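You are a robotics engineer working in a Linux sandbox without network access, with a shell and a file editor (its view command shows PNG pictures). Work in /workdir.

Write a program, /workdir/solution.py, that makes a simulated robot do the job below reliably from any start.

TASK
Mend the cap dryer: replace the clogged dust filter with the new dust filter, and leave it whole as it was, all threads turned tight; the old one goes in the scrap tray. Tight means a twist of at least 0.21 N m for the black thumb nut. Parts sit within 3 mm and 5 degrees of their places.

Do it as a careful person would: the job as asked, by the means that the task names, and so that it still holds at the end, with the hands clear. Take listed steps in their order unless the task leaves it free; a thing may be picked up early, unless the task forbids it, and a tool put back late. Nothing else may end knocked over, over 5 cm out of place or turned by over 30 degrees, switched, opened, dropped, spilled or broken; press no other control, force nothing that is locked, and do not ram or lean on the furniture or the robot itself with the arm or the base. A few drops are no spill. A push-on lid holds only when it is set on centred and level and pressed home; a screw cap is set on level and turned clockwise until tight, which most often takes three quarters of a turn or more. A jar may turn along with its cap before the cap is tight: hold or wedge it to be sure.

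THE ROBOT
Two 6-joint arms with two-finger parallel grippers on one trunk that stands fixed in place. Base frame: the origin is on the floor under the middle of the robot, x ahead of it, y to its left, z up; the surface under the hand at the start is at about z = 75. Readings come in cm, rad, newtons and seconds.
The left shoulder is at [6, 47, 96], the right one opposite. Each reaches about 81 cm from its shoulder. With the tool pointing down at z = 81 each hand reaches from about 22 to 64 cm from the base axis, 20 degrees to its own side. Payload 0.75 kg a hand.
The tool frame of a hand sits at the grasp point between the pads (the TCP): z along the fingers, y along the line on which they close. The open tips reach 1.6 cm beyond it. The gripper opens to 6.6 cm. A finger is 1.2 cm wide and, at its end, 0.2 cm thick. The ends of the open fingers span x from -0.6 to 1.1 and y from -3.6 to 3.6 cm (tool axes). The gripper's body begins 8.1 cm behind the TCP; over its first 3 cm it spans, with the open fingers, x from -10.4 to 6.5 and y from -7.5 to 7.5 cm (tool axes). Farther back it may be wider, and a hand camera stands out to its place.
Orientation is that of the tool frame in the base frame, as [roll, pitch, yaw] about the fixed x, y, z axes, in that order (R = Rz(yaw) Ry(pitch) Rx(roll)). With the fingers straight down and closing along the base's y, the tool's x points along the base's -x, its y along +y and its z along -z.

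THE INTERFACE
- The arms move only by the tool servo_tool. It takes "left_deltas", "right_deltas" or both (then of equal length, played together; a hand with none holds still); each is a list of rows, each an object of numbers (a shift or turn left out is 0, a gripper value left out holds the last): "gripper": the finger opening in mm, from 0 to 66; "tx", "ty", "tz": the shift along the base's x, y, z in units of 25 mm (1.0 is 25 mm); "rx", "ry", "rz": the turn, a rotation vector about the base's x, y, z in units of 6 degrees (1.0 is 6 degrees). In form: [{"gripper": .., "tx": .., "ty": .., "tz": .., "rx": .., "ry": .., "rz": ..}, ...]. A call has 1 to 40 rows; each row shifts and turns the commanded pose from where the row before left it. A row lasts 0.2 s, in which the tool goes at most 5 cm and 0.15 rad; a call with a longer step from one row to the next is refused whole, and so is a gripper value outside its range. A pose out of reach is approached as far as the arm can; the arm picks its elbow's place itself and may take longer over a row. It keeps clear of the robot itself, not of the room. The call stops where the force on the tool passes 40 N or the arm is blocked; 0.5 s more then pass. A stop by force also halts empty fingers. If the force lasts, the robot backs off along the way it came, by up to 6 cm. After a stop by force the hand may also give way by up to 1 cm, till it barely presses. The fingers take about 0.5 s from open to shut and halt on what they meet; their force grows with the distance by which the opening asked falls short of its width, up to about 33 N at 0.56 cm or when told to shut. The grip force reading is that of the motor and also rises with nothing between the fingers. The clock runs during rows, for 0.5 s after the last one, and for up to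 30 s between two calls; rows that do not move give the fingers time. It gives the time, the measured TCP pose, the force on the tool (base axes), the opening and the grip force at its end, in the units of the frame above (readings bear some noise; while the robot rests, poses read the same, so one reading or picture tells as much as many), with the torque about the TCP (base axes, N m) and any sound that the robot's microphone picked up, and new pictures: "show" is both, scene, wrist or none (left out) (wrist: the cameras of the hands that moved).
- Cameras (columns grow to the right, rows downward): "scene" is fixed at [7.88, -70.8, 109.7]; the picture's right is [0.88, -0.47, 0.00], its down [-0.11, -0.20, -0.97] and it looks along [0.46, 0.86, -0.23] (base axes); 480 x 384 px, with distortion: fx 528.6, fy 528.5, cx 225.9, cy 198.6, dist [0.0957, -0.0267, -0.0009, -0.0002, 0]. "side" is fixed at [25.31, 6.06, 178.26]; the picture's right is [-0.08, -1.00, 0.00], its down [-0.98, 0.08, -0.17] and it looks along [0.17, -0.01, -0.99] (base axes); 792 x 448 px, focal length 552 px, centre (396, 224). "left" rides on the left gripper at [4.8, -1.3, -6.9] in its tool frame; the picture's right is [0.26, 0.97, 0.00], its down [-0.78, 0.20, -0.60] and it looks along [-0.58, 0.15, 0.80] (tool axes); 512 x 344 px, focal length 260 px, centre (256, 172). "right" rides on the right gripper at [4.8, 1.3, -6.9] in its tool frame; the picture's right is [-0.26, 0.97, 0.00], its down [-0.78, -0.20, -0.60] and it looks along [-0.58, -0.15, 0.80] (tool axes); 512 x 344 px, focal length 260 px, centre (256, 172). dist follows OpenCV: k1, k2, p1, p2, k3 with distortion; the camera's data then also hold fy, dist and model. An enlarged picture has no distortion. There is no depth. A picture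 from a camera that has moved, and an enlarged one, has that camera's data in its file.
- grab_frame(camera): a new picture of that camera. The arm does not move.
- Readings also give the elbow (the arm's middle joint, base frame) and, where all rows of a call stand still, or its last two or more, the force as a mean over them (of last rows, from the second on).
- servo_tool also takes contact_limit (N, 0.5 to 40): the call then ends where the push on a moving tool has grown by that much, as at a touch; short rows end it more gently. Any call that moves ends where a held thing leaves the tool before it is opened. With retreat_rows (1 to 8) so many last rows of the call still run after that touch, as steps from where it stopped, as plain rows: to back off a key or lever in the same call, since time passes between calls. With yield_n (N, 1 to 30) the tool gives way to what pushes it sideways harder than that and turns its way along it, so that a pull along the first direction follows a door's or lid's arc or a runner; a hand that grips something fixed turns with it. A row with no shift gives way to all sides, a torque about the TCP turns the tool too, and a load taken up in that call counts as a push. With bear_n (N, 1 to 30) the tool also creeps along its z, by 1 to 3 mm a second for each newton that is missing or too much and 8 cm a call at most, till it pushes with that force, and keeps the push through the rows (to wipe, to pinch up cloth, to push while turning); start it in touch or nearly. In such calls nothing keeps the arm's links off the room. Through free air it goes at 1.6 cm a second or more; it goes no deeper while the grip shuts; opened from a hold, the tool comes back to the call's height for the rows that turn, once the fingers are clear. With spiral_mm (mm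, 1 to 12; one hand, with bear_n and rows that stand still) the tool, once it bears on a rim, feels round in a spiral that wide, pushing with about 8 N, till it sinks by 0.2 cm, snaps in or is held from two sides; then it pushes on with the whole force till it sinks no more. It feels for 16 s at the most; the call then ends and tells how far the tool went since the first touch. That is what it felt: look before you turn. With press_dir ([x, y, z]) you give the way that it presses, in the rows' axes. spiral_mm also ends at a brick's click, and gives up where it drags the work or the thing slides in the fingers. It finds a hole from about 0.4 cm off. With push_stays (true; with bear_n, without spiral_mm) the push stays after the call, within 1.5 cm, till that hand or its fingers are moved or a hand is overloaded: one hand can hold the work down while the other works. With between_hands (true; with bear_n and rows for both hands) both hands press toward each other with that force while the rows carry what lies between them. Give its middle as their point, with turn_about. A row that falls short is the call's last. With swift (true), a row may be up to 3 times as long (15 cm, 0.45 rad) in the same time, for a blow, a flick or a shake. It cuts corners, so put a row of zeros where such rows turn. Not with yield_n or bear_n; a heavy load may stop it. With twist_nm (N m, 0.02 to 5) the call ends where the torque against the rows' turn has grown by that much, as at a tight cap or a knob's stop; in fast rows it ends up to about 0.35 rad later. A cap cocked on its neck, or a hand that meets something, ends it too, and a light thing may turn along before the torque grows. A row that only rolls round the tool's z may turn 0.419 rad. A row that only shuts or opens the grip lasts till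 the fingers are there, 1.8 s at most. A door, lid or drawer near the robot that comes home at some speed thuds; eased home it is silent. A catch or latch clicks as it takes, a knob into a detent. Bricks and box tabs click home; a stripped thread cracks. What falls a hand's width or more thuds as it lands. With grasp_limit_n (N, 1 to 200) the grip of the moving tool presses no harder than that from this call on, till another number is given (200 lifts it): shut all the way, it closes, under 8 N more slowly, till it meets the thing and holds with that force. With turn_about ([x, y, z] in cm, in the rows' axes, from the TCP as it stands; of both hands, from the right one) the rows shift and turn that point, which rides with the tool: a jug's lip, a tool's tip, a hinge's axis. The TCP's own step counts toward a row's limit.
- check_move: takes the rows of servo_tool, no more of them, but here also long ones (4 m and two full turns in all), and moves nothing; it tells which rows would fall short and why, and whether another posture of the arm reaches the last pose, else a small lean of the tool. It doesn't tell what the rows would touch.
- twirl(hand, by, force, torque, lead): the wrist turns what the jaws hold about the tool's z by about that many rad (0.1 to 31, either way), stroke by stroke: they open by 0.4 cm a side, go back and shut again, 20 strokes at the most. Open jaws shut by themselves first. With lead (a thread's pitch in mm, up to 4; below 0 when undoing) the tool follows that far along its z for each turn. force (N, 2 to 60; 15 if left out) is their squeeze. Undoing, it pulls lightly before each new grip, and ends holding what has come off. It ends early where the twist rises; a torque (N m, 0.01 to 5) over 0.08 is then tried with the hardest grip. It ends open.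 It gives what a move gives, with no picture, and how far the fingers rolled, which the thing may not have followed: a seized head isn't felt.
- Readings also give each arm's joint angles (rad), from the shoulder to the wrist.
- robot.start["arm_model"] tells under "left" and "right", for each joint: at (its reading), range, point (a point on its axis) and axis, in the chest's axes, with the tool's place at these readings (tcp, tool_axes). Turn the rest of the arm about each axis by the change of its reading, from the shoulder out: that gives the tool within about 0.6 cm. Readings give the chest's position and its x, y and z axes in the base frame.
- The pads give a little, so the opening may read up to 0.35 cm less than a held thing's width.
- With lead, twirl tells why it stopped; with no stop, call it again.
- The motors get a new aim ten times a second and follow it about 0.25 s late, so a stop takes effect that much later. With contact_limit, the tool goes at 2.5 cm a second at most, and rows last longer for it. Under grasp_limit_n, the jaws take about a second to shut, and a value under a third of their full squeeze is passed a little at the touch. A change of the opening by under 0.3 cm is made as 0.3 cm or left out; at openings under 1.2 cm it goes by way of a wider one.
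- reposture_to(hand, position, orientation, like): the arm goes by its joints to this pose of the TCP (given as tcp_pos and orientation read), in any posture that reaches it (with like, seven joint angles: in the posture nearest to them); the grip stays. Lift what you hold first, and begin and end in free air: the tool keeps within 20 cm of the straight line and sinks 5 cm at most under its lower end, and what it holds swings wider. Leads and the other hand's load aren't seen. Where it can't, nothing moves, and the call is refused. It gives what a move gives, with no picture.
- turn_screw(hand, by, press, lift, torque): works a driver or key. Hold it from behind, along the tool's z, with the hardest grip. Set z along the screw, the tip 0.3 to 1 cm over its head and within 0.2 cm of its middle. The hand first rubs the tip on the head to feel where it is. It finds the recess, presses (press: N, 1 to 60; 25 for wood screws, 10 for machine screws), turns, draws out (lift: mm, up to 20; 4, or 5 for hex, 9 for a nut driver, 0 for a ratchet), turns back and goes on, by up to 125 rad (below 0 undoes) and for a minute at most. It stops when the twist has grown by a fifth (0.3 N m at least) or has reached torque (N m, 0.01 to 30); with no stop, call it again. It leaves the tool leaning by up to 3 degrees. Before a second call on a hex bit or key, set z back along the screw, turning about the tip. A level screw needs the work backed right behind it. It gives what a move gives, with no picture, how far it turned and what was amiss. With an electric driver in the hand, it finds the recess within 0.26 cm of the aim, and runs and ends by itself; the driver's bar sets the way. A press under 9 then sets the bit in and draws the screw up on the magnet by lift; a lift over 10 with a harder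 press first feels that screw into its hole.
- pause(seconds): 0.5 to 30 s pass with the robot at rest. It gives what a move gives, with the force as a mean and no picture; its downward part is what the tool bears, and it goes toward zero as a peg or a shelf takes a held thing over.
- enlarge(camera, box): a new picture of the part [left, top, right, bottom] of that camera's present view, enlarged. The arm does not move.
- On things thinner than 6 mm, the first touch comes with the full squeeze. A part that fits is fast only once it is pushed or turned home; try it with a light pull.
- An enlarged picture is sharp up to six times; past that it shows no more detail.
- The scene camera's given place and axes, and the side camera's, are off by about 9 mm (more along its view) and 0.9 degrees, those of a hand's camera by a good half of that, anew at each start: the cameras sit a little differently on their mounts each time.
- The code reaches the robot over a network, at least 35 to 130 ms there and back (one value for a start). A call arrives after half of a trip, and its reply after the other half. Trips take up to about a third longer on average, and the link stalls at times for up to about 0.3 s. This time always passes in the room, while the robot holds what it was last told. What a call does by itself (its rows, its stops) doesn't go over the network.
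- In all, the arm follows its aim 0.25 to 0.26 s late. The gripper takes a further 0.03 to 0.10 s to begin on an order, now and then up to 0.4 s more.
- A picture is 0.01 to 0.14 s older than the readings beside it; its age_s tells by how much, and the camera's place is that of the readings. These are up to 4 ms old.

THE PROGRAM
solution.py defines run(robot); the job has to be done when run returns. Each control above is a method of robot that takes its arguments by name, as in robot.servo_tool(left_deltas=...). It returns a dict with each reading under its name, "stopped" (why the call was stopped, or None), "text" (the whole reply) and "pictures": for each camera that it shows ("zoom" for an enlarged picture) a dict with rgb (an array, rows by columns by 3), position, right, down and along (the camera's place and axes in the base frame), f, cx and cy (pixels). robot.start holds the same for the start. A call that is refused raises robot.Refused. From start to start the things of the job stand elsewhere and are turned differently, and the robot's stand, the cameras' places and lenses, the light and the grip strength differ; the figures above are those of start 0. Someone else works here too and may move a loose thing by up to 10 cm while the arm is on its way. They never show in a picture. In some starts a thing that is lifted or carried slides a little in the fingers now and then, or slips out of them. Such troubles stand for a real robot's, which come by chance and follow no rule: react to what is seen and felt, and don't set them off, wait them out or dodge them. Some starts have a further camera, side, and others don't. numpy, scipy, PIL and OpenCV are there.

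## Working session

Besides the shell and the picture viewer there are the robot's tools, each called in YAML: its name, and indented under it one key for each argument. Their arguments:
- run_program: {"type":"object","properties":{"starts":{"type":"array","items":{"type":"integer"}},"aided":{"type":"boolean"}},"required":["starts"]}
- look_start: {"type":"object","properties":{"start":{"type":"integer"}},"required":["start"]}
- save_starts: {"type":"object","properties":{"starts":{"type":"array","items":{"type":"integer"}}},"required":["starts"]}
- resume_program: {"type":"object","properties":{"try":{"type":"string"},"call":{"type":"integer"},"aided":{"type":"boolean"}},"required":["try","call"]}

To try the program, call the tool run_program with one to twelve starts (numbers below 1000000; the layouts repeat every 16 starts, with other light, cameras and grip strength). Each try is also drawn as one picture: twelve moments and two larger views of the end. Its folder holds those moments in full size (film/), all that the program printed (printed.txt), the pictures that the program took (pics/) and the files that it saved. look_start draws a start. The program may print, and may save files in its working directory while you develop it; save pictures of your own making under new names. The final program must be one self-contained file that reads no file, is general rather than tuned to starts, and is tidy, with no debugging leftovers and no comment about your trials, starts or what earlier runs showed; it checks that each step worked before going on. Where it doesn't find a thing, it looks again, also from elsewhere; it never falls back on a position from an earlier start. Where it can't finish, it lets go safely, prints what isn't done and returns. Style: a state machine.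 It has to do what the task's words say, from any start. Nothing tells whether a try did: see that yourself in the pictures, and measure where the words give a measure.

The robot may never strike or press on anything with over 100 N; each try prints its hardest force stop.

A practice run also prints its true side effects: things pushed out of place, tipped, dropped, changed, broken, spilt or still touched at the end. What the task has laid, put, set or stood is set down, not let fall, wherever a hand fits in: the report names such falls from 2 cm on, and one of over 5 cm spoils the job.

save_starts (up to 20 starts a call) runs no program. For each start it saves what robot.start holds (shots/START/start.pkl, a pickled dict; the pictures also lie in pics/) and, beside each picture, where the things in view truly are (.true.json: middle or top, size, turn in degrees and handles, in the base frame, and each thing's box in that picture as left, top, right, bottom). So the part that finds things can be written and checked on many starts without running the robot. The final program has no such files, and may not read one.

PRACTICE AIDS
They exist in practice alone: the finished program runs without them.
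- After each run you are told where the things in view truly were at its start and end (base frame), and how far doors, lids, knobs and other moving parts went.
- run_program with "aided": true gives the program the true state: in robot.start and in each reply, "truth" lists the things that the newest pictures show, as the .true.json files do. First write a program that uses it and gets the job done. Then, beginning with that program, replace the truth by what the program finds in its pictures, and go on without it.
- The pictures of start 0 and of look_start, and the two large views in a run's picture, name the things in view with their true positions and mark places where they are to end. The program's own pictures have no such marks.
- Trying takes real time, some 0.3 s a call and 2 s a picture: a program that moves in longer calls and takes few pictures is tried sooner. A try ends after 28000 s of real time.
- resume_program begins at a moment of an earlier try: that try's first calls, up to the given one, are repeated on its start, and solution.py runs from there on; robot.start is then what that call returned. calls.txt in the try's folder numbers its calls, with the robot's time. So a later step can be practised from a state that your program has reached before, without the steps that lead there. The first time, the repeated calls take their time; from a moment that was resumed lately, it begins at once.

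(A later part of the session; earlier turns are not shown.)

```bash
cd /workdir && ls && wc -l src/*.py dev/*.py && cat src/j_job.py
```

```text
dev
pics
runs
shots
solution.py
src
src_old
start0
tools
v
   106 src/a_math.py
   191 src/b_solids.py
   236 src/c_vision.py
    76 src/d_hand.py
    66 src/e_chain.py
   154 src/f_arm.py
    72 src/g_belief.py
   148 src/h_parts.py
   235 src/i_plan.py
   544 src/j_job.py
     7 dev/err0.py
    40 dev/exp1.py
    24 dev/exp2.py
    80 dev/fing0.py
    16 dev/geo0.py
   143 dev/harness.py
    15 dev/hdr.py
    40 dev/lib0.py
     8 dev/load.py
    24 dev/off.py
    30 dev/parfit.py
    54 dev/plan_test.py
    40 dev/rec.py
    31 dev/ribfit.py
    10 dev/strk.py
    17 dev/t1.py
    22 dev/t2.py
    14 dev/t3.py
     8 dev/t4.py
    16 dev/t5.py
    10 dev/t6.py
    11 dev/t7.py
    15 dev/tau.py
  2503 total
# ---------------------------------------------------------------- the job

TIGHT = 0.21        # N m, as the task asks
TIGHT_AIM = 0.32
STROKE_LOSS = 0.12   # how much less the nut turns than the fingers, in each stroke
LOOKOUTS = ((40, 16), (45, -8), (34, 26), (48, -18), (48, 12), (32, 0))


class State(enum.Enum):
    """Each state is run by the method of Job with its name, which gives the next state."""

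    (SURVEY, CHOOSE, UNSCREW, PLAN, APPROACH, GRASP, LIFT, CARRY, SET_DOWN, SEAT, RELEASE, SCREW, TIGHTEN,
     RECOVER, SEARCH, GIVE_UP, FINISH, END) = range(18)


def teal_spots(view):
    """Pixels in the middle of the view's teal patches, the largest first."""
    mask = ((view.tones[..., 1] < -2.0) & (view.tones[..., 2] < -0.8)).astype(np.uint8)
    _, _, stats, middles = cv2.connectedComponentsWithStats(mask)
    areas = stats[1:, cv2.CC_STAT_AREA]
    return [middles[1 + k] + 0.5 for k in np.argsort(-areas)[:4] if areas[k] > 60]


def redness(view, tones):
    return np.where((tones[:, 1] > 2.0) & (tones[:, 2] > 0.9), 1.0, -1.0)


def levelled(T, z=BOARD_TOP):
    return upright(T[0, 3], T[1, 3], z, yaw_of(T))


class Job:
    def __init__(self, robot):
        self.robot, self.arms = robot, [Arm(robot, "left"), Arm(robot, "right")]
        self.belief = Belief(self.arms)
        self.bench = bench = Bench(self.belief)
        self.planner = Planner(bench)
        outer = [bench.cage, *bench.nuts, bench.hood, bench.guard, bench.charcoal]
        self.steps = ([(part, Site.BOARD) for part in outer] + [(bench.clogged, Site.TRAY)]
                      + [(part, Site.DRYER) for part in [bench.fresh] + outer[::-1]])
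        self.state, self.troubles, self.last_trouble, self.stops = State.SURVEY, 0, "", 0
        self.arm = self.arms[1]
        self.hold = self.site = self.taker = self.target = self.stroke = None

    def run(self):
        while self.state is not State.END:
            try:
                self.state = getattr(self, self.state.name.lower())()
            except (Trouble, self.robot.Refused) as trouble:
                self.troubles, self.last_trouble = self.troubles + 1, str(trouble)
                self.state = State.RECOVER if self.troubles < 9 else State.GIVE_UP

    @property
    def part(self):
        return self.steps[0][0]

    # ------------------------------------------------------------ moving about

    def travel(self, goal, opening=None):
        arm, holding = self.arm, self.steps and self.part.site is Site.HAND
        load = (self.part, self.hold) if holding else ()
        for T in self.planner.route(arm, goal, max(arm.opening, opening or 0), *load):
            arm.go(T, 2.0 if holding else 3.0, opening)

    def rest(self):
        self.travel(shift(28, 42 * self.arm.side, BOARD_TOP + 34) @ pointing_down(math.pi, 0.1))

    def use(self, arm):
        if self.arm is not arm:
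            self.rest()
        self.arm = arm

    def look_from_above(self, point, height, used):
        used.append(self.planner.viewpoint(self.arm, np.array([point[0], point[1], BOARD_TOP]), height, used))
        self.travel(used[-1], WIDE_OPEN)
        if not self.arm.calibrated:
            self.arm.calibrate()
        return self.arm.look()

    # ------------------------------------------------------------ seeing

    def sight_dryer(self, view, radius=0.0, turns=(0.0,), but=None):
        solids, others = self.bench.dryer_model(but)
        if self.part.site is Site.HAND:
            others.append(Placed(self.part.solids, self.arm.T @ self.hold))
        return self.belief.sight(self.arm, view, solids, others, radius, turns)

    def find_dryer(self, view):
        """Find the dryer for the first time, by the teal knob of its cage."""
        bench, fits = self.bench, []
        solids = [BASE] + [Placed(part.solids, part.seat) for part in (bench.cage, bench.hood, *bench.nuts)]
        knob = bench.cage.seat[2, 3] + bench.cage.top - 0.5
        for pixel in teal_spots(view):
            guess = shift(*view.on_level(pixel, BOARD_TOP + knob)[:2], BOARD_TOP)
            spread = self.belief.spread_at(self.arm, guess[:3, 3]) + spread_of(0.6, 0.6, 0.2, 0.01, 0.01, 0.05)
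            for start in scan(view, [BASE], guess, 3.5, HALF_ROUND, keep=3):
                start = nudged(start, np.r_[0, 0, 0, np.cross(UP, twist_between(start, guess)[:3]) / knob])
                near = locate(view, solids, start, 0.2 * spread)[0]
                fits.append(fit_edges(view, solids, near.T, guess @ spin("z", yaw_of(near.T)), spread))
        best = max(fits, key=lambda fit: fit.merit, default=None)
        if best and best.holds(0.5, 120):
            self.belief.dryer = levelled(best.T)
            if not self.belief.take_in(self.arm, view, solids, (), best.T):
                self.belief.dryer = None

    def find_loose(self, view, part, guess, radius):
        """The fit of a part that stands within radius of guess, or None."""
        bench = self.bench
        spread = spread_of(0.5, 0.5, 0.35, 0.03, 0.03, 0.1)
        for fit in locate(view, part.solids, guess, spread, bench.screens(part), radius, part.turns):
            room = min(thing.distance(fit.T[:3, 3] + 0.3 * UP) for thing in bench.obstacles(part, tray=False))
            if fit.holds(0.5, 20) and room > 0.8 * part.hull[0].radius:
                return fit
        return None

    def find_tray(self, views, guess, radius):
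        others = [Placed(part.hull, self.bench.pose_of(part)) for part in self.bench.standing()]
        if self.part.site is Site.HAND:
            others.append(Placed(self.part.hull, self.arm.T @ self.hold))
        tray, cover = find_patch(views, redness, TRAY[0].half[:2], levelled(guess, BOARD_TOP + 2), radius,
                                 wrap(HALF_ROUND[:9], math.pi / 2), others)
        if cover > 0.4:
            self.bench.tray = levelled(tray)
        return cover > 0.4

    def find_board(self, views):
        """The board is the patch that has the colour round the dryer's foot."""
        things = [Placed([BASE], self.bench.dryer), Placed(Cage.hull, self.bench.pose_of(self.bench.cage))]
        ring = apply(self.bench.dryer, np.c_[13 * np.cos(around(90)), 9 * np.sin(around(90)), np.zeros(90)])
        colours = {view: np.median(view.sample(view.project(ring[view.shows(ring, things)])[0][None])[0], axis=0)
                   for view in views if view.shows(ring, things).sum() > 10}

        def likeness(view, tones):
            return np.where(np.linalg.norm((tones - colours[view])[:, 1:], axis=1) < 0.6, 1.0, -1.0)

        board, cover = find_patch(colours, likeness, BOARD_HALF, shift(42, 5, BOARD_TOP), 18.0,
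                                  span(-0.12, 0.12, 0.02), things)
        return board if cover > 0.5 else None

    def sits_right(self, view, part):
        """Whether the view shows the part on its seat."""
        seat = self.bench.dryer @ part.seat
        spread = spread_of(0.3, 0.3, 0.3, 0.04, 0.04, 0.05)
        fit = locate(view, part.solids, seat, spread, self.bench.screens(part), 0.8)[0]
        off = twist_between(seat, fit.T)
        return fit.holds(0.45, 15) and norm(off[:3]) < 0.35 and norm(off[3:5]) < 0.08

    def observe(self, radius):
        """Look at the part where it lies. Gives how far it is from where it was thought to be."""
        part, before, view = self.part, self.bench.pose_of(self.part), self.arm.look()
        if part.site is Site.DRYER:
            found = self.sight_dryer(view, radius)
        else:
            found = self.find_loose(view, part, levelled(before) if part.site is Site.BOARD else before, radius)
            part.pose = found.T if found else before
        if not found:
            raise Trouble("the %s isn't where it was" % part.name)
        moved = twist_between(before, self.bench.pose_of(part))
        return norm(moved[:3]) + 8 * abs(moved[5])

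    def inspect_hold(self):
        """Look at how the part sits in the fingers, and give the view."""
        arm, part, view = self.arm, self.part, self.arm.look()
        if abs(arm.opening - part.width) > 0.45:
            raise Trouble("the %s isn't in the fingers" % part.name)
        held, across = arm.T @ self.hold, arm.T[:3, 1]
        swing = np.r_[np.cross(across, held[:3, 3] - apply(arm.T, PADS)), across]
        spread = spread_of(0.25, 0.25, 0.25, 0.02, 0.02, 0.06) + np.outer(swing, swing) * 0.12 ** 2
        best = locate(view, part.solids, held, spread, radius=0.8)[0]
        for angle in (0.15, -0.15, 0.3, -0.3, 0.5, -0.5):
            if best.share < 0.6:
                swung = arm.T @ shift(*PADS) @ spin("y", angle) @ shift(*-PADS) @ self.hold
                best = max(best, locate(view, part.solids, swung, spread, radius=0.8)[0], key=lambda fit: fit.merit)
        if not best.holds(0.4, 15):
            raise Trouble("the %s can't be made out in the fingers" % part.name)
        self.hold = inv(arm.T) @ best.T
        return view

    # ------------------------------------------------------------ states: taking stock

    def survey(self):
        bench, views, used = self.bench, {arm: [] for arm in self.arms}, {arm: [] for arm in self.arms}
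        for arm in self.arms:
            arm.go(self.planner.raised(arm, arm.T, BOARD_TOP + 30)[1], 2.0)
        for k, point in enumerate(LOOKOUTS):
            self.use(self.arms[k % 2])
            for _ in range(2):
                aim = point if bench.dryer is None or views[self.arm] else bench.dryer[:2, 3]
                view = self.look_from_above(aim, 38.0, used[self.arm])
                if bench.dryer is None:
                    self.find_dryer(view)
                if bench.dryer is not None and self.sight_dryer(view, 3.0):
                    views[self.arm].append(view)
            if all(views[arm] and arm.calibrated for arm in self.arms) and self.take_stock(sum(views.values(), [])):
                return State.CHOOSE
        self.last_trouble = "the dryer, the new filter or the tray can't be found"
        return State.GIVE_UP

    def take_stock(self, views):
        bench, board = self.bench, self.find_board(views)
        if board is None or not self.find_tray(views, board, 34.0):
            return False
        fits = [self.find_loose(view, bench.fresh, board, 32.0) for view in views]
        fits = [fit for fit in fits if fit and fit.holds(0.5, 40)]
        if fits:
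            bench.fresh.pose = max(fits, key=lambda fit: fit.merit).T
            bench.board, bench.fresh.site = board, Site.BOARD
        return bool(fits)

    def choose(self):
        part, site = self.steps[0]
        on_stud = isinstance(part, Nut) and part.site is Site.DRYER
        if part.site is site and (not on_stud or part.tight):
            self.steps, self.troubles = self.steps[1:], 0
            return State.CHOOSE if self.steps else State.FINISH
        if on_stud and site is Site.DRYER:
            return State.SCREW
        return State.UNSCREW if on_stud and part.threaded else State.PLAN

    # ------------------------------------------------------------ states: moving a part

    def plan(self):
        arm, self.hold, self.site, self.taker = self.planner.transfer(self.arms, *self.steps[0], self.arm)
        self.use(arm)
        return State.APPROACH

    def grasp_pose(self, rise=0.0):
        return shift(z=rise) @ self.bench.pose_of(self.part) @ inv(self.hold)

    def approach(self):
        part, arm = self.part, self.arm
        over = part.top - part.grip + 1.5
        self.travel(self.planner.above(arm, self.grasp_pose(), over + 3.0, part.gape), part.gape)
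        if self.observe(3.5) > 2.0:
            return State.PLAN
        arm.go(self.planner.above(arm, self.grasp_pose(), over, part.gape), 1.0)
        return State.GRASP if self.observe(2.0) < 1.0 else State.PLAN

    def grasp(self):
        part, arm, bench = self.part, self.arm, self.bench
        arm.align(self.grasp_pose(part.top - part.grip + 1.0), 0.25, 2)
        arm.creep(self.grasp_pose(0.2))
        if self.observe(1.0) > 0.6:
            raise Trouble("the %s has moved" % part.name)
        arm.align(self.grasp_pose(), 0.1, 3)
        before = arm.T
        arm.grip(0.0)
        if abs(arm.opening - part.width) > 0.35:
            raise Trouble("the fingers missed the %s" % part.name)
        self.hold = inv(before) @ bench.pose_of(part)
        return State.LIFT

    def lift(self):
        part, arm, bench = self.part, self.arm, self.bench
        start, site, part.pose = arm.T, part.site, bench.pose_of(part)
        part.site, on_stud = Site.HAND, isinstance(part, Nut) and site is Site.DRYER
        free = arm.pull(shift(z=0.8) @ start, 2 if on_stud else 4)
        if free and on_stud:
            arm.go(shift(z=1.4) @ start, 0.5)
            free = not self.dryer_hangs()
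        if not free:
            arm.go(start, 0.5)
            part.site = site
            if on_stud:
                part.threaded, part.turns_out = True, Nut.thread_turns - 0.5
            raise Trouble("the %s doesn't come off" % part.name)
        arm.go(shift(z=bench.lift_from(part, part.pose, site)) @ start, 0.5)
        if site is Site.DRYER:
            self.belief.loosen(0.3 if on_stud else 0.15, 0.02)
        if on_stud:
            part.comes_off()
        self.inspect_hold()
        return State.CARRY

    def dryer_hangs(self):
        """Whether the lifted nut has taken its end of the dryer along."""
        nut, dryer, view = self.part, self.bench.dryer, self.arm.look()
        solids, others = self.bench.dryer_model()
        others.append(Placed(nut.solids, self.arm.T @ self.hold))
        far = -math.copysign(BASE.half[0], nut.seat[0, 3])
        tilt = (others[-1].T - dryer @ nut.seat)[2, 3] / (far - nut.seat[0, 3])
        spread = self.belief.prediction(self.arm)[1] + spread_of(0.4, 0.4, 0.03, 0.003, 0.003, 0.03)
        level, hanging = (locate(view, solids, T, spread, others)[0]
                          for T in (dryer, dryer @ shift(far) @ spin("y", tilt) @ shift(-far)))
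        return hanging.holds(0.45) and hanging.merit > 1.2 * level.merit

    def carry(self):
        part, arm, planner = self.part, self.arm, self.planner
        cost, self.target = planner.placing(arm, part, self.hold, self.site, *planner.places(part, self.site, self.taker))
        if not np.isfinite(cost):
            if self.site is Site.BOARD:
                raise Trouble("there is no place for the %s" % part.name)
            self.site = Site.BOARD
            return State.CARRY
        if self.site is Site.DRYER:
            self.travel(planner.peek(arm, part, self.hold, self.target))
            self.target = inv(self.bench.dryer) @ self.target
            return State.SEAT
        self.travel(shift(z=self.bench.lift_from(part, self.target, self.site)) @ self.target @ inv(self.hold))
        return State.SET_DOWN

    def set_down(self):
        part, arm, bench = self.part, self.arm, self.bench
        view = self.inspect_hold()
        if self.site is Site.TRAY:
            if not self.find_tray([view], bench.tray, 12.0):
                raise Trouble("the tray isn't where it was")
            if norm((bench.tray - self.target)[:2, 3]) > 1.0:
                return State.CARRY
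        arm.creep(shift(z=0.7) @ self.target @ inv(self.hold))
        arm.press_down(3.0)
        if (arm.T @ self.hold)[2, 3] > self.target[2, 3] + 0.7:
            raise Trouble("something is under the %s" % part.name)
        return State.RELEASE

    def seat(self):
        part, arm, bench = self.part, self.arm, self.bench

        def at(height):
            return bench.dryer @ shift(z=height - part.seat[2, 3]) @ self.target @ inv(self.hold)

        def seated():
            return (inv(bench.dryer) @ arm.T @ self.hold)[2, 3] < part.seat[2, 3] + 0.3

        if not self.sight_dryer(self.inspect_hold(), 2.5):
            raise Trouble("the dryer can't be made out")
        arm.go(at(part.clear), 1.0)
        arm.align(at(part.clear), 0.15, 2)
        arm.creep(at(part.entry + 0.7))
        self.sight_dryer(self.inspect_hold())
        arm.align(at(part.entry + 0.3), 0.06)
        if not isinstance(part, Nut):
            arm.press_down(3.0)
        if not seated():
            arm.press_down(4.0, spiral_mm=4)
        self.belief.loosen(0.1, 0.01)
        if not seated():
            raise Trouble("the %s doesn't find its seat" % part.name)
        return State.RELEASE

    def let_go(self):
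        arm, part = self.arm, self.part
        arm.grip(part.gape)
        arm.creep(shift(z=part.top - part.grip + 1.0) @ arm.T)

    def release(self):
        part, arm = self.part, self.arm
        part.site, part.pose = self.site, arm.T @ self.hold
        self.let_go()
        arm.go(self.planner.above(arm, arm.T, 2.0, part.gape), 1.5)
        if part.site is Site.DRYER:
            view = arm.look()
            if not (self.sight_dryer(view, 1.5) and self.sits_right(view, part)):
                raise Trouble("the %s doesn't sit right" % part.name)
        else:
            self.observe(1.5)
        return State.CHOOSE

    # ------------------------------------------------------------ states: the nuts

    def stroke_pose(self, roll=0.0, rise=0.0):
        """The tool round the nut, rolled from mid-stroke and raised by so much."""
        return shift(z=rise) @ self.bench.pose_of(self.part) @ self.stroke @ spin("z", roll)

    def straddle(self):
        """Bring the open fingers round the nut. Gives the widest sweep of a stroke."""
        arm, self.stroke, sweep = self.planner.strokes(self.arms, self.part, self.arm)
        self.use(arm)
        self.travel(self.planner.above(arm, self.stroke_pose(), 4.0, NUT_GAPE), NUT_GAPE)
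        self.observe(3.0)
        arm.go(self.planner.above(arm, self.stroke_pose(), 1.8, NUT_GAPE), 1.0)
        self.observe(1.0)
        arm.align(self.stroke_pose(rise=1.3), 0.2, 2)
        arm.creep(self.stroke_pose(rise=0.2))
        return sweep

    def see_nut(self):
        """Look where the strokes have left the dryer, and how high the nut stands on its stud."""
        nut, bench, view = self.part, self.bench, self.arm.look()
        self.belief.loosen(0.2, 0.02)
        seen = self.sight_dryer(view, 1.2, but=nut)
        spread = spread_of(0.12, 0.12, 0.15, 0.01, 0.01, 0.01)
        fit = locate(view, nut.solids, bench.pose_of(nut), spread, bench.screens(nut))[0]
        if not (seen and fit.holds(0.4, 15)):
            raise Trouble("the %s doesn't show on its stud" % nut.name)
        nut.seen_at((inv(bench.dryer) @ fit.T)[2, 3])

    def centre_on_nut(self, roll):
        for _ in range(2):
            self.see_nut()
            rolled = norm(self.arm.miss(self.stroke_pose(roll))[3:]) > 0.2
            self.arm.align(self.stroke_pose(roll), 0.1, 3)
            if not rolled:
                break

    def wind(self, sweep, force=LIGHT_GRIP, count=2, **options):
        """Give the nut some strokes, clockwise if sweep is positive. Gives why they stopped."""
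        self.centre_on_nut(-sweep / 2)
        stopped = self.arm.strokes(count, sweep, NUT_GAPE, force, **options)
        if stopped:
            self.arm.grip(NUT_GAPE)
        else:
            self.part.turns_out -= count * (sweep - math.copysign(STROKE_LOSS, sweep)) / (2 * math.pi)
        return stopped

    def leave_nut(self):
        self.see_nut()
        self.arm.align(self.stroke_pose(), 0.2, 1)
        self.arm.creep(self.stroke_pose(rise=1.5))

    def unscrew(self):
        nut, sweep = self.part, self.straddle()
        if nut.rise < 0.1:
            self.wind(-0.4, FIRM_GRIP, 3)
        nut.tight, self.stops = False, 0
        while nut.turns_out < Nut.thread_turns + (0.5 if nut.rise > 0.45 else 4.0):
            if nut.turns_out > 3 and nut.rise < 0.1:
                nut.turns_out = 0.0
                raise Trouble("the %s doesn't turn" % nut.name)
            self.put_up_with(self.wind(-sweep if nut.turns_out < Nut.thread_turns - 0.5 else -min(sweep, 0.85)))
        nut.threaded = False
        self.leave_nut()
        return State.CHOOSE

    def put_up_with(self, stopped):
        self.stops = self.stops + 1 if stopped else 0
        if self.stops > 2:
            raise Trouble(stopped)

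    def screw(self):
        nut, sweep = self.part, self.straddle()
        nut.threaded, self.stops = True, 0
        while nut.turns_out > (0.8 if nut.rise < 0.2 else -4.0):
            self.put_up_with(self.wind(sweep if nut.rise < 0.5 else min(sweep, 0.85)))
        if nut.rise > 0.3:
            nut.turns_out = nut.rise / Nut.pitch
            raise Trouble("the %s doesn't run down its stud" % nut.name)
        for _ in range(int(12 / sweep)):
            if self.wind(sweep, 2 * LIGHT_GRIP, twist_nm=0.1):
                break
        return State.TIGHTEN

    def wrench(self):
        """Grip the nut hard and turn it in small steps till it is tight. Gives the highest twist."""
        arm = self.arm
        self.centre_on_nut(-0.35)
        arm.align(self.stroke_pose(-0.35) @ shift(x=-PADS[0]), 0.1, 2)
        arm.play([arm.roll(0.06)] * 2)
        friction, twists = max(arm.twist, 0.03), [0.0]
        arm.grip(0.0)
        width = arm.opening
        while len(twists) < 10 and twists[-1] < TIGHT_AIM and arm.opening > width - 0.15:
            if arm.play([arm.roll(0.05)]):
                break
            twists.append(arm.twist - friction)
        arm.grip(NUT_GAPE)
        return max(twists)

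    def tighten(self):
        nut, best = self.part, 0.0
        for _ in range(5):
            twist = self.wrench()
            best = max(best, twist)
            if twist >= TIGHT_AIM - 0.03 or twist < 0.1:
                break
        self.leave_nut()
        if best < TIGHT + 0.03:
            raise Trouble("the %s isn't tight yet" % nut.name)
        if nut.rise > 0.2:
            raise Trouble("the %s binds before it is down" % nut.name)
        nut.tight = True
        return State.CHOOSE

    # ------------------------------------------------------------ states: when something has gone wrong

    def recover(self):
        part, arm, bench = self.part, self.arm, self.bench
        if bench.board is None:
            return State.SURVEY
        if part.site is Site.HAND:
            part.pose = arm.T @ self.hold
            if abs(arm.opening - part.width) < 0.45:
                over_dryer = norm((part.pose - bench.dryer @ part.seat)[:2, 3]) < 1.5
                rise = bench.lift_from(part, part.pose, Site.DRYER) if over_dryer else 1.5
                arm.creep(shift(z=min(rise, max(1.0, BOARD_TOP + part.clear - part.pose[2, 3]))) @ arm.T)
                if self.troubles % 3 == 0:
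                    self.site = Site.BOARD
                self.inspect_hold()
                return State.CARRY
            part.site = Site.ASTRAY
        arm.grip(max(arm.opening, part.gape))
        arm.move(self.planner.above(arm, arm.T, part.top - part.grip + 2.0, part.gape), 0.5, contact_limit=20)
        return State.SEARCH

    def search(self):
        part, bench, used = self.part, self.bench, []
        last = bench.pose_of(part)
        for height, radius in ((24.0, 11.0), (30.0, 14.0), (36.0, 22.0), (38.0, 30.0)):
            view = self.look_from_above(last[:2, 3], max(height, last[2, 3] - BOARD_TOP + part.top + 14), used)
            seen = self.sight_dryer(view, 11.0, wrap(HALF_ROUND, math.pi), but=part)
            if seen and part.site in (Site.DRYER, Site.ASTRAY) and self.sits_right(view, part):
                part.site = Site.DRYER
                return State.CHOOSE
            fit = self.find_loose(view, part, levelled(last), radius)
            if fit:
                part.pose = fit.T
                in_tray = Placed(TRAY, bench.tray).distance(part.pose[:3, 3] + UP) < 0
                part.site = Site.TRAY if in_tray else Site.BOARD
                return State.CHOOSE
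        self.last_trouble = "the %s can't be found" % part.name
        return State.GIVE_UP

    def give_up(self):
        left = ["%s to the %s" % (part.name, site.name.lower()) for part, site in self.steps]
        print("Stopped, because %s. Not done: %s." % (self.last_trouble, "; ".join(left)))
        try:
            if self.part.site is Site.HAND:
                self.site, self.taker = Site.BOARD, self.arm
                self.carry()
                self.arm.creep(shift(z=0.8) @ self.target @ inv(self.hold))
        except (Trouble, self.robot.Refused):
            pass
        try:
            if self.part.site is Site.HAND:
                for _ in range(3):
                    self.arm.press_down(2.0)
                self.part.site, self.part.pose = Site.ASTRAY, self.arm.T @ self.hold
            self.let_go()
            self.rest()
        except (Trouble, self.robot.Refused):
            pass
        return State.END

    def finish(self):
        print("The new dust filter is in, the dryer is whole with both nuts tight, and the old filter is in the tray.")
        try:
            self.rest()
        except (Trouble, self.robot.Refused):
            pass
        return State.END


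def run(robot):
    Job(robot).run()
```

```bash
cd /workdir && cat src/f_arm.py
```

```text
# ---------------------------------------------------------------- one arm

FRICTION_BAND = np.array([0.002, 0.013, 0.003, 0.002, 0.002, 0.002])   # how far each joint trails its command
WIDE_OPEN = 6.6
LIGHT_GRIP, FIRM_GRIP = 8.0, 40.0


def row_of(twist, opening):
    steps = np.r_[twist[:3] / 2.5, np.degrees(twist[3:]) / 6]
    row = dict(zip(("tx", "ty", "tz", "rx", "ry", "rz"), map(float, steps)))
    if opening is not None:
        row["gripper"] = float(np.clip(10 * opening, 0, 66))
    return row


class Arm:
    """Moves the tool to true poses: the readings are corrected by the estimated joint offsets."""

    def __init__(self, robot, name):
        self.robot, self.name, self.side = robot, name, 1 if name == "left" else -1
        self.chain = Chain(robot.start["arm_model"][name], np.array(robot.start["chest position"], float))
        self.lens, self.mount, self.calibrated = robot.start["pictures"][name], nominal_mount(self.side), False
        self.body = body_points(self.side)
        self.offsets, self.slack, self.travel = np.zeros((3, 6))
        self.q = np.array(robot.start[name + "_joint angles"], float)[MOVING]
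        self.take_readings(robot.start)

    def take_readings(self, reply):
        def read(name):
            return np.array(reply[self.name + "_" + name], float)

        self.reading = pose(read("tcp_pos"), Rotation.from_euler("xyz", read("orientation")).as_matrix())
        q = read("joint angles")[MOVING]
        self.jacobian = self.chain.jacobian(q)
        q += np.clip(self.joint_step(twist_between(self.chain.forward(q), self.reading)), -0.005, 0.005)
        self.travel = self.travel + np.abs(q - self.q)
        self.q, self.opening = q, float(read("gripper_width"))
        self.force, self.twist = read("contact_force"), -float(read("moment") @ self.reading[:3, 2])

    def joint_step(self, twist):
        return np.linalg.lstsq(self.jacobian, twist, rcond=1e-4)[0]

    @property
    def posture(self):
        return self.q + self.offsets

    @property
    def T(self):
        return self.chain.forward(self.posture)

    def miss(self, T):
        return twist_between(self.T, T)

    def play(self, twists, opening=None, **options):
        """Run rows, keeping track of how far each joint's command lies beyond it. Gives why they stopped."""
        openings = opening if isinstance(opening, list) else [opening] * len(twists)
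        for k in range(0, len(twists), 40):
            part, before, command = twists[k:k + 40], self.q, self.reading
            rows = [row_of(twist, gap) for twist, gap in zip(part, openings[k:])]
            reply = self.robot.servo_tool(**{self.name + "_deltas": rows}, **options)
            self.take_readings(reply)
            if reply["stopped"]:
                self.slack = np.zeros(6)
                return reply["stopped"]
            for twist in part:
                command = nudged(command, twist)
            moved = self.q - before
            slack = self.slack + self.joint_step(twist_between(self.reading, command))
            self.slack = np.where(np.abs(moved) > 0.03, np.sign(moved) * FRICTION_BAND,
                                  np.clip(slack, -FRICTION_BAND, FRICTION_BAND))
        return None

    def move(self, T, step=3.0, opening=None, urge=1.0, **options):
        """One move to the true pose T in rows of at most step, allowing for the joints' friction."""
        goal = self.chain.solve(T)
        if norm(twist_between(self.chain.forward(goal), T)[:3]) > 0.1:
            raise Trouble("a pose is out of the %s arm's reach" % self.name)
        change = goal - self.posture
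        lead = urge * np.clip(change / 0.003, -1, 1) * FRICTION_BAND
        poses = self.chain.path(self.posture, goal, step)
        first = twist_between(poses[0], self.chain.forward(self.q + self.slack))
        last = twist_between(poses[-1], self.chain.forward(self.q + change + lead))
        poses = [nudged(P, first + (last - first) * k / (len(poses) - 1)) for k, P in enumerate(poses)]
        return self.play([twist_between(P, Q) for P, Q in zip(poses, poses[1:])], opening, **options)

    def go(self, T, step=3.0, opening=None, **options):
        stopped = self.move(T, step, opening, **options)
        if stopped:
            raise Trouble(stopped)

    def creep(self, T):
        """A slow move that ends at a bump."""
        self.go(T, 0.5, contact_limit=20)

    def align(self, T, within, tries=6):
        for _ in range(tries):
            miss = self.miss(T)
            if norm(miss[:2]) < within and abs(miss[2]) < 0.12 and norm(miss[3:]) < 0.015:
                break
            self.go(T, 0.5)

    def pull(self, T, tries):
        """Rise to T, a little harder with each try. Gives whether the tool came along."""
        for _ in range(tries):
            self.go(T, 0.5)
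            if self.miss(T)[2] < 0.45:
                return True
        return False

    def press_down(self, force, **options):
        """Sink until the tool bears on something."""
        for _ in range(1 if options else 12):
            height = self.T[2, 3]
            self.play([STILL] * 8, bear_n=force, press_dir=[0, 0, -1], **options)
            self.slack = np.zeros(6)
            if height - self.T[2, 3] < 0.12:
                break

    def grip(self, opening, force=FIRM_GRIP):
        return self.play([STILL], opening, grasp_limit_n=force)

    def roll(self, angle):
        return np.r_[0, 0, 0, angle * self.reading[:3, 2]]

    def strokes(self, count, sweep, gape, force, **options):
        """Take the strain off the joints; then shut, roll by sweep, open and roll back, count times."""
        k = math.ceil(abs(sweep) / 0.4)
        out, back = [STILL] + [self.roll(sweep / k)] * k + [STILL], [STILL] + [self.roll(-sweep / k)] * k + [STILL]
        openings, ease = [0.0] * len(out) + [gape] * len(back), -self.jacobian @ self.slack
        return self.play([ease] + (out + back) * count, [gape] + openings * count, grasp_limit_n=force, **options)

    def picture(self):
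        self.play([STILL])
        return self.robot.grab_frame(camera=self.name)["pictures"][self.name]

    def camera_at(self, T, opening):
        return Camera(self.lens, T @ self.mount, [finger_screen(T, opening)])

    def look(self):
        view = View(self.picture(), None)
        self.place_view(view)
        return view

    def place_view(self, view):
        view.T, view.screens = self.T @ self.mount, [finger_screen(self.T, self.opening)]

    def calibrate(self):
        """Find how the camera sits, from the fingers at two openings."""
        shots = []
        for opening in (3.0, WIDE_OPEN):
            self.grip(opening)
            shots.append((self.picture(), self.opening))
        fit = fit_mount(shots, nominal_mount(self.side))
        self.mount, self.calibrated = fit.T, fit.holds(0.6)
```

```bash
cd /workdir && cat src/g_belief.py src/h_parts.py
```

```text
# ---------------------------------------------------------------- what is believed of the dryer's place and the arms' offsets

DRIFT = np.array([0.003, 0.004, 0.006, 0.007, 0.007, 0.012])   # of the joint offsets, over a long move


class Belief:
    """A Kalman filter over both arms' joint offsets and the dryer's x, y, z and yaw."""

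    def __init__(self, arms):
        self.arms, self.dryer = arms, None
        self.P = spread_of(*[0.02, 0.025, 0.04, 0.04, 0.04, 0.04] * 2, 3.0, 3.0, 0.2, 0.2)
        for arm in arms:   # the offsets turn the hand by degrees, but move its tips by millimetres only
            tool = shift(38, 10 * arm.side, 95) @ pointing_down(math.pi, 0.0)
            block, J = self.block(arm), arm.chain.jacobian(arm.chain.solve(tool))[:3]
            self.P[block, block] = inv(inv(self.P[block, block]) + J.T @ J / 0.4 ** 2)

    def block(self, arm):
        k = 6 * self.arms.index(arm)
        return slice(k, k + 6)

    def loosen(self, distance, turn):
        self.P[12:, 12:] += spread_of(distance, distance, 0, turn)

    def slopes(self, arm, point):
        """How a thing at point seems to shift and turn as the arm's offsets change."""
        block = self.block(arm)
        self.P[block, block] += spread_of(*DRIFT * min(norm(arm.travel), 1.0))
        arm.travel = np.zeros(6)
        carry = np.eye(6)
        carry[:3, 3:] = -skew(point - arm.T[:3, 3])
        H = np.zeros((6, 16))
        H[:, block] = -carry @ arm.jacobian
        return H

    def spread_at(self, arm, point):
        """How far off a thing at point may seem to this arm."""
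        H = self.slopes(arm, point)
        return H @ self.P @ H.T

    def prediction(self, arm):
        H = self.slopes(arm, self.dryer[:3, 3])
        H[[0, 1, 2, 5], [12, 13, 14, 15]] = 1
        return H, H @ self.P @ H.T + spread_of(0.02, 0.02, 0.02, 0.001, 0.001, 0.001)

    def sight(self, arm, view, solids, others=(), radius=0.0, turns=(0.0,)):
        """Look for the dryer up to radius from where it is expected, and take in what the view shows."""
        S = self.prediction(arm)[1]
        fit = locate(view, solids, self.dryer, S, others)[0]
        if radius:
            loose = S + spread_of(0.5, 0.5, 0.05, 0.005, 0.005, 0.04)
            other = locate(view, solids, self.dryer, loose, others, radius, turns)[0]
            if other.holds(0.45, 40) and other.merit > 1.15 * fit.merit + 3:
                fit, jump = other, twist_between(self.dryer, other.T)
                if jump @ np.linalg.solve(S, jump) > 16:
                    self.loosen(norm(jump[:2]), jump[5])
        return self.take_in(arm, view, solids, others, fit.T)

    def take_in(self, arm, view, solids, others, start):
        """Fit the dryer from start and update the belief. Gives whether the view agreed."""
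        H, S = self.prediction(arm)
        fit = fit_edges(view, solids, start, self.dryer, S, others, (3, 2))
        if not fit.holds(0.42, 18):
            return False
        change = self.P @ H.T @ np.linalg.solve(S, twist_between(self.dryer, fit.T))
        gain = fit.information @ inv(S @ fit.information + np.eye(6))
        self.P -= self.P @ H.T @ gain @ H @ self.P
        self.P = (self.P + self.P.T) / 2
        for each in self.arms:
            each.offsets = each.offsets + change[self.block(each)]
        self.dryer = nudged(self.dryer, np.r_[change[12:15], 0, 0, change[15]])
        arm.place_view(view)
        return True
# ---------------------------------------------------------------- the dryer's parts, and what stands round them

HEADINGS = around(24)
HALF_ROUND = around(36)[:18]   # the base and the hood look the same turned half round

BOARD_TOP = 75.8
BOARD_HALF = np.array([17.5, 32.0])
TRAY = [Box(6.25, 6.25, 0.0, 2.5)]
TRAY_FLOOR = 0.4

STUD_X = 8.2
BASE = Box(10.5, 5.75, 0.25, 5.5, 0.7)
POST = Cylinder(0.37, 5.5, 11.5, drawn="")
STUDS = {x: Cylinder(0.3, 5.5, 7.0, x, "st") for x in (-STUD_X, STUD_X)}


class Site(enum.Enum):
    DRYER, BOARD, TRAY, HAND, ASTRAY = range(5)


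class Part:
    """A part that is gripped across an upright round handle, width wide, at the height grip above its foot.

    Coming down to its seat, its foot is free of the dryer down to clear and meets a pin or a hole at entry.
    yaw_cost is that of seating it turned to another of the HEADINGS than it came with.
    """

    round, yaw_cost = True, 0.5
    turns = (0.0,)   # at which to look for it when it may have been moved

    def __init__(self, name, seat_x, seat_z):
        self.name, self.seat = name, shift(seat_x, 0.0, seat_z)
        self.site, self.pose = Site.DRYER, None

    @property
    def gape(self):
        return self.width + 1.6


class Disc(Part):
    width, entry, clear = 2.08, 11.5, 13.0

    def __init__(self, name, seat_z, thickness, inner):
        super().__init__(name, 0.0, seat_z)
        self.grip, self.top = thickness + 0.85, thickness + 1.3
        self.hull = [Cylinder(3.585, 0.0, thickness), Cylinder(1.1, thickness, self.top, drawn="ts")]
        self.solids = self.hull + [Ring(inner, thickness), Ring(0.44, self.top)]


class Hood(Part):
    round, yaw_cost, turns = False, math.inf, wrap(HALF_ROUND, math.pi)
    width, grip, top, entry, clear = 3.45, 11.2, 13.5, 7.2, 13.0
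    hull = [Cylinder(4.17, 0.0, 7.0), Cylinder(1.8, 7.0, 12.7, drawn="sb"), Cylinder(1.55, 12.7, 13.5, drawn="t"),
            Box(9.68, 1.5, 0.0, 0.5, top_only=True)]
    solids = hull + [Ring(1.38, 13.5), Ring(0.37, 0.5, STUD_X), Ring(0.37, 0.5, -STUD_X)]


class Cage(Part):
    yaw_cost, turns = np.tile((1.5, math.inf), 12), np.radians([0, -7.5, 7.5, 15])
    width, grip, top, entry, clear = 2.01, 6.8, 7.8, 15.2, 20.3
    hull = [Cylinder(7.7, 0.0, 2.5), Cylinder(6.3, 2.5, 4.6), Cylinder(4.2, 4.6, 5.95), Cylinder(1.04, 5.95, 7.75)]
    solids = [Ring(7.68, 0.6), Ring(7.23, 0.6), Cylinder(2.18, 5.5, 5.97, drawn="t"), hull[-1],
              Ribs(12, zip((7.4, 7.22, 6.67, 5.8, 4.64, 3.25, 1.69), (0.55, 1.74, 2.87, 3.88, 4.73, 5.38, 5.78)), 0.26)]


class Nut(Part):
    yaw_cost = 0.0
    width, grip, top, entry, clear = 2.5, 1.0, 1.4, 7.2, 9.5
    hull = [Cylinder(1.37, 0.35, 1.4)]
    solids = hull + [Ring(0.33, 1.4)]
    tight_z, pitch, thread_turns = 6.0, 0.1, 6.2

    def __init__(self, name, seat_x):
        super().__init__(name, seat_x, self.tight_z)
        self.threaded = self.tight = True
        self.turns_out, self.height_error = 0.0, 0.0

    @property
    def rise(self):
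        """How far it stands above its tight place."""
        return self.seat[2, 3] - self.tight_z

    def seen_at(self, z):
        if self.tight:
            self.height_error = z - self.tight_z
        self.seat = shift(self.seat[0, 3], 0.0, self.tight_z + np.clip(z - self.height_error - self.tight_z, 0.0, 0.7))

    def comes_off(self):
        self.turns_out = self.thread_turns
        self.seat = shift(self.seat[0, 3], 0.0, self.tight_z + self.pitch * self.thread_turns)


class Bench:
    """Where everything is."""

    def __init__(self, belief):
        self.belief, self.board, self.tray = belief, None, None
        self.cage, self.hood = Cage("dome cage", 0.0, 13.4), Hood("air hood", 0.0, 5.5)
        self.nuts = [Nut("first thumb nut", -STUD_X), Nut("second thumb nut", STUD_X)]
        self.guard, self.charcoal = Disc("filter guard", 10.0, 0.4, 3.25), Disc("charcoal filter", 8.0, 0.7, 3.36)
        self.clogged, self.fresh = Disc("clogged dust filter", 5.5, 1.2, 3.36), Disc("new dust filter", 5.5, 1.2, 3.36)
        self.fresh.site = None
        self.parts = [self.cage, *self.nuts, self.hood, self.guard, self.charcoal, self.clogged, self.fresh]

    @property
    def dryer(self):
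        return self.belief.dryer

    def pose_of(self, part):
        return self.dryer @ part.seat if part.site is Site.DRYER else part.pose

    def lift_from(self, part, T, site):
        """How far the part has to rise from the pose T to be free."""
        if site is Site.DRYER or (site is Site.ASTRAY and T[2, 3] > BOARD_TOP + 4):
            return max(2.5, self.dryer[2, 3] + part.clear - T[2, 3])
        return 5.0 if site is Site.TRAY else 2.5

    def standing(self, but=None):
        return [part for part in self.parts if part.site not in (None, Site.HAND) and part is not but]

    def screens(self, but=None):
        """What may hide a thing from a camera."""
        return [Placed([BASE], self.dryer)] + [Placed(p.solids, self.pose_of(p)) for p in self.standing(but)]

    def dryer_model(self, but=None):
        """The solids by which the dryer is known in a picture, and the things that only hide it."""
        outer = [p for p in (self.cage, self.hood, *self.nuts) if p.site is Site.DRYER and p is not but]
        studs = [STUDS[nut.seat[0, 3]] for nut in self.nuts if nut.site is not Site.DRYER]
        return ([BASE, *studs] + [Placed(p.solids, p.seat) for p in outer],
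                [Placed(p.solids, self.pose_of(p)) for p in self.standing() if p not in outer])

    def obstacles(self, but=None, tray=True):
        things = [Placed([BASE, POST, *STUDS.values()], self.dryer)]
        things += [Placed(part.hull, self.pose_of(part)) for part in self.standing(but)]
        return things + ([Placed(TRAY, self.tray)] if tray else [])

    def room_at(self, points, but=None, tray=True):
        """The distance from each point to the nearest thing. Off the board it allows for boxes and a leaflet."""
        if self.board is None:
            return points[..., 2] - (BOARD_TOP + 23.0)
        x, y, z = np.moveaxis(apply(inv(self.board), points), -1, 0)
        beside = corner_distance(BOARD_HALF[1] + 2.0 - np.abs(y), z - 11.0)
        behind = corner_distance(BOARD_HALF[0] + 3.5 + 0.25 * z - x, z - 26.0)
        return np.minimum.reduce([z, beside, behind] + [thing.distance(points) for thing in self.obstacles(but, tray)])

    def margin_at(self, points):
        """How far each point lies within the board's edge."""
        return (BOARD_HALF - np.abs(apply(inv(self.board), points)[..., :2])).min(axis=-1)
```

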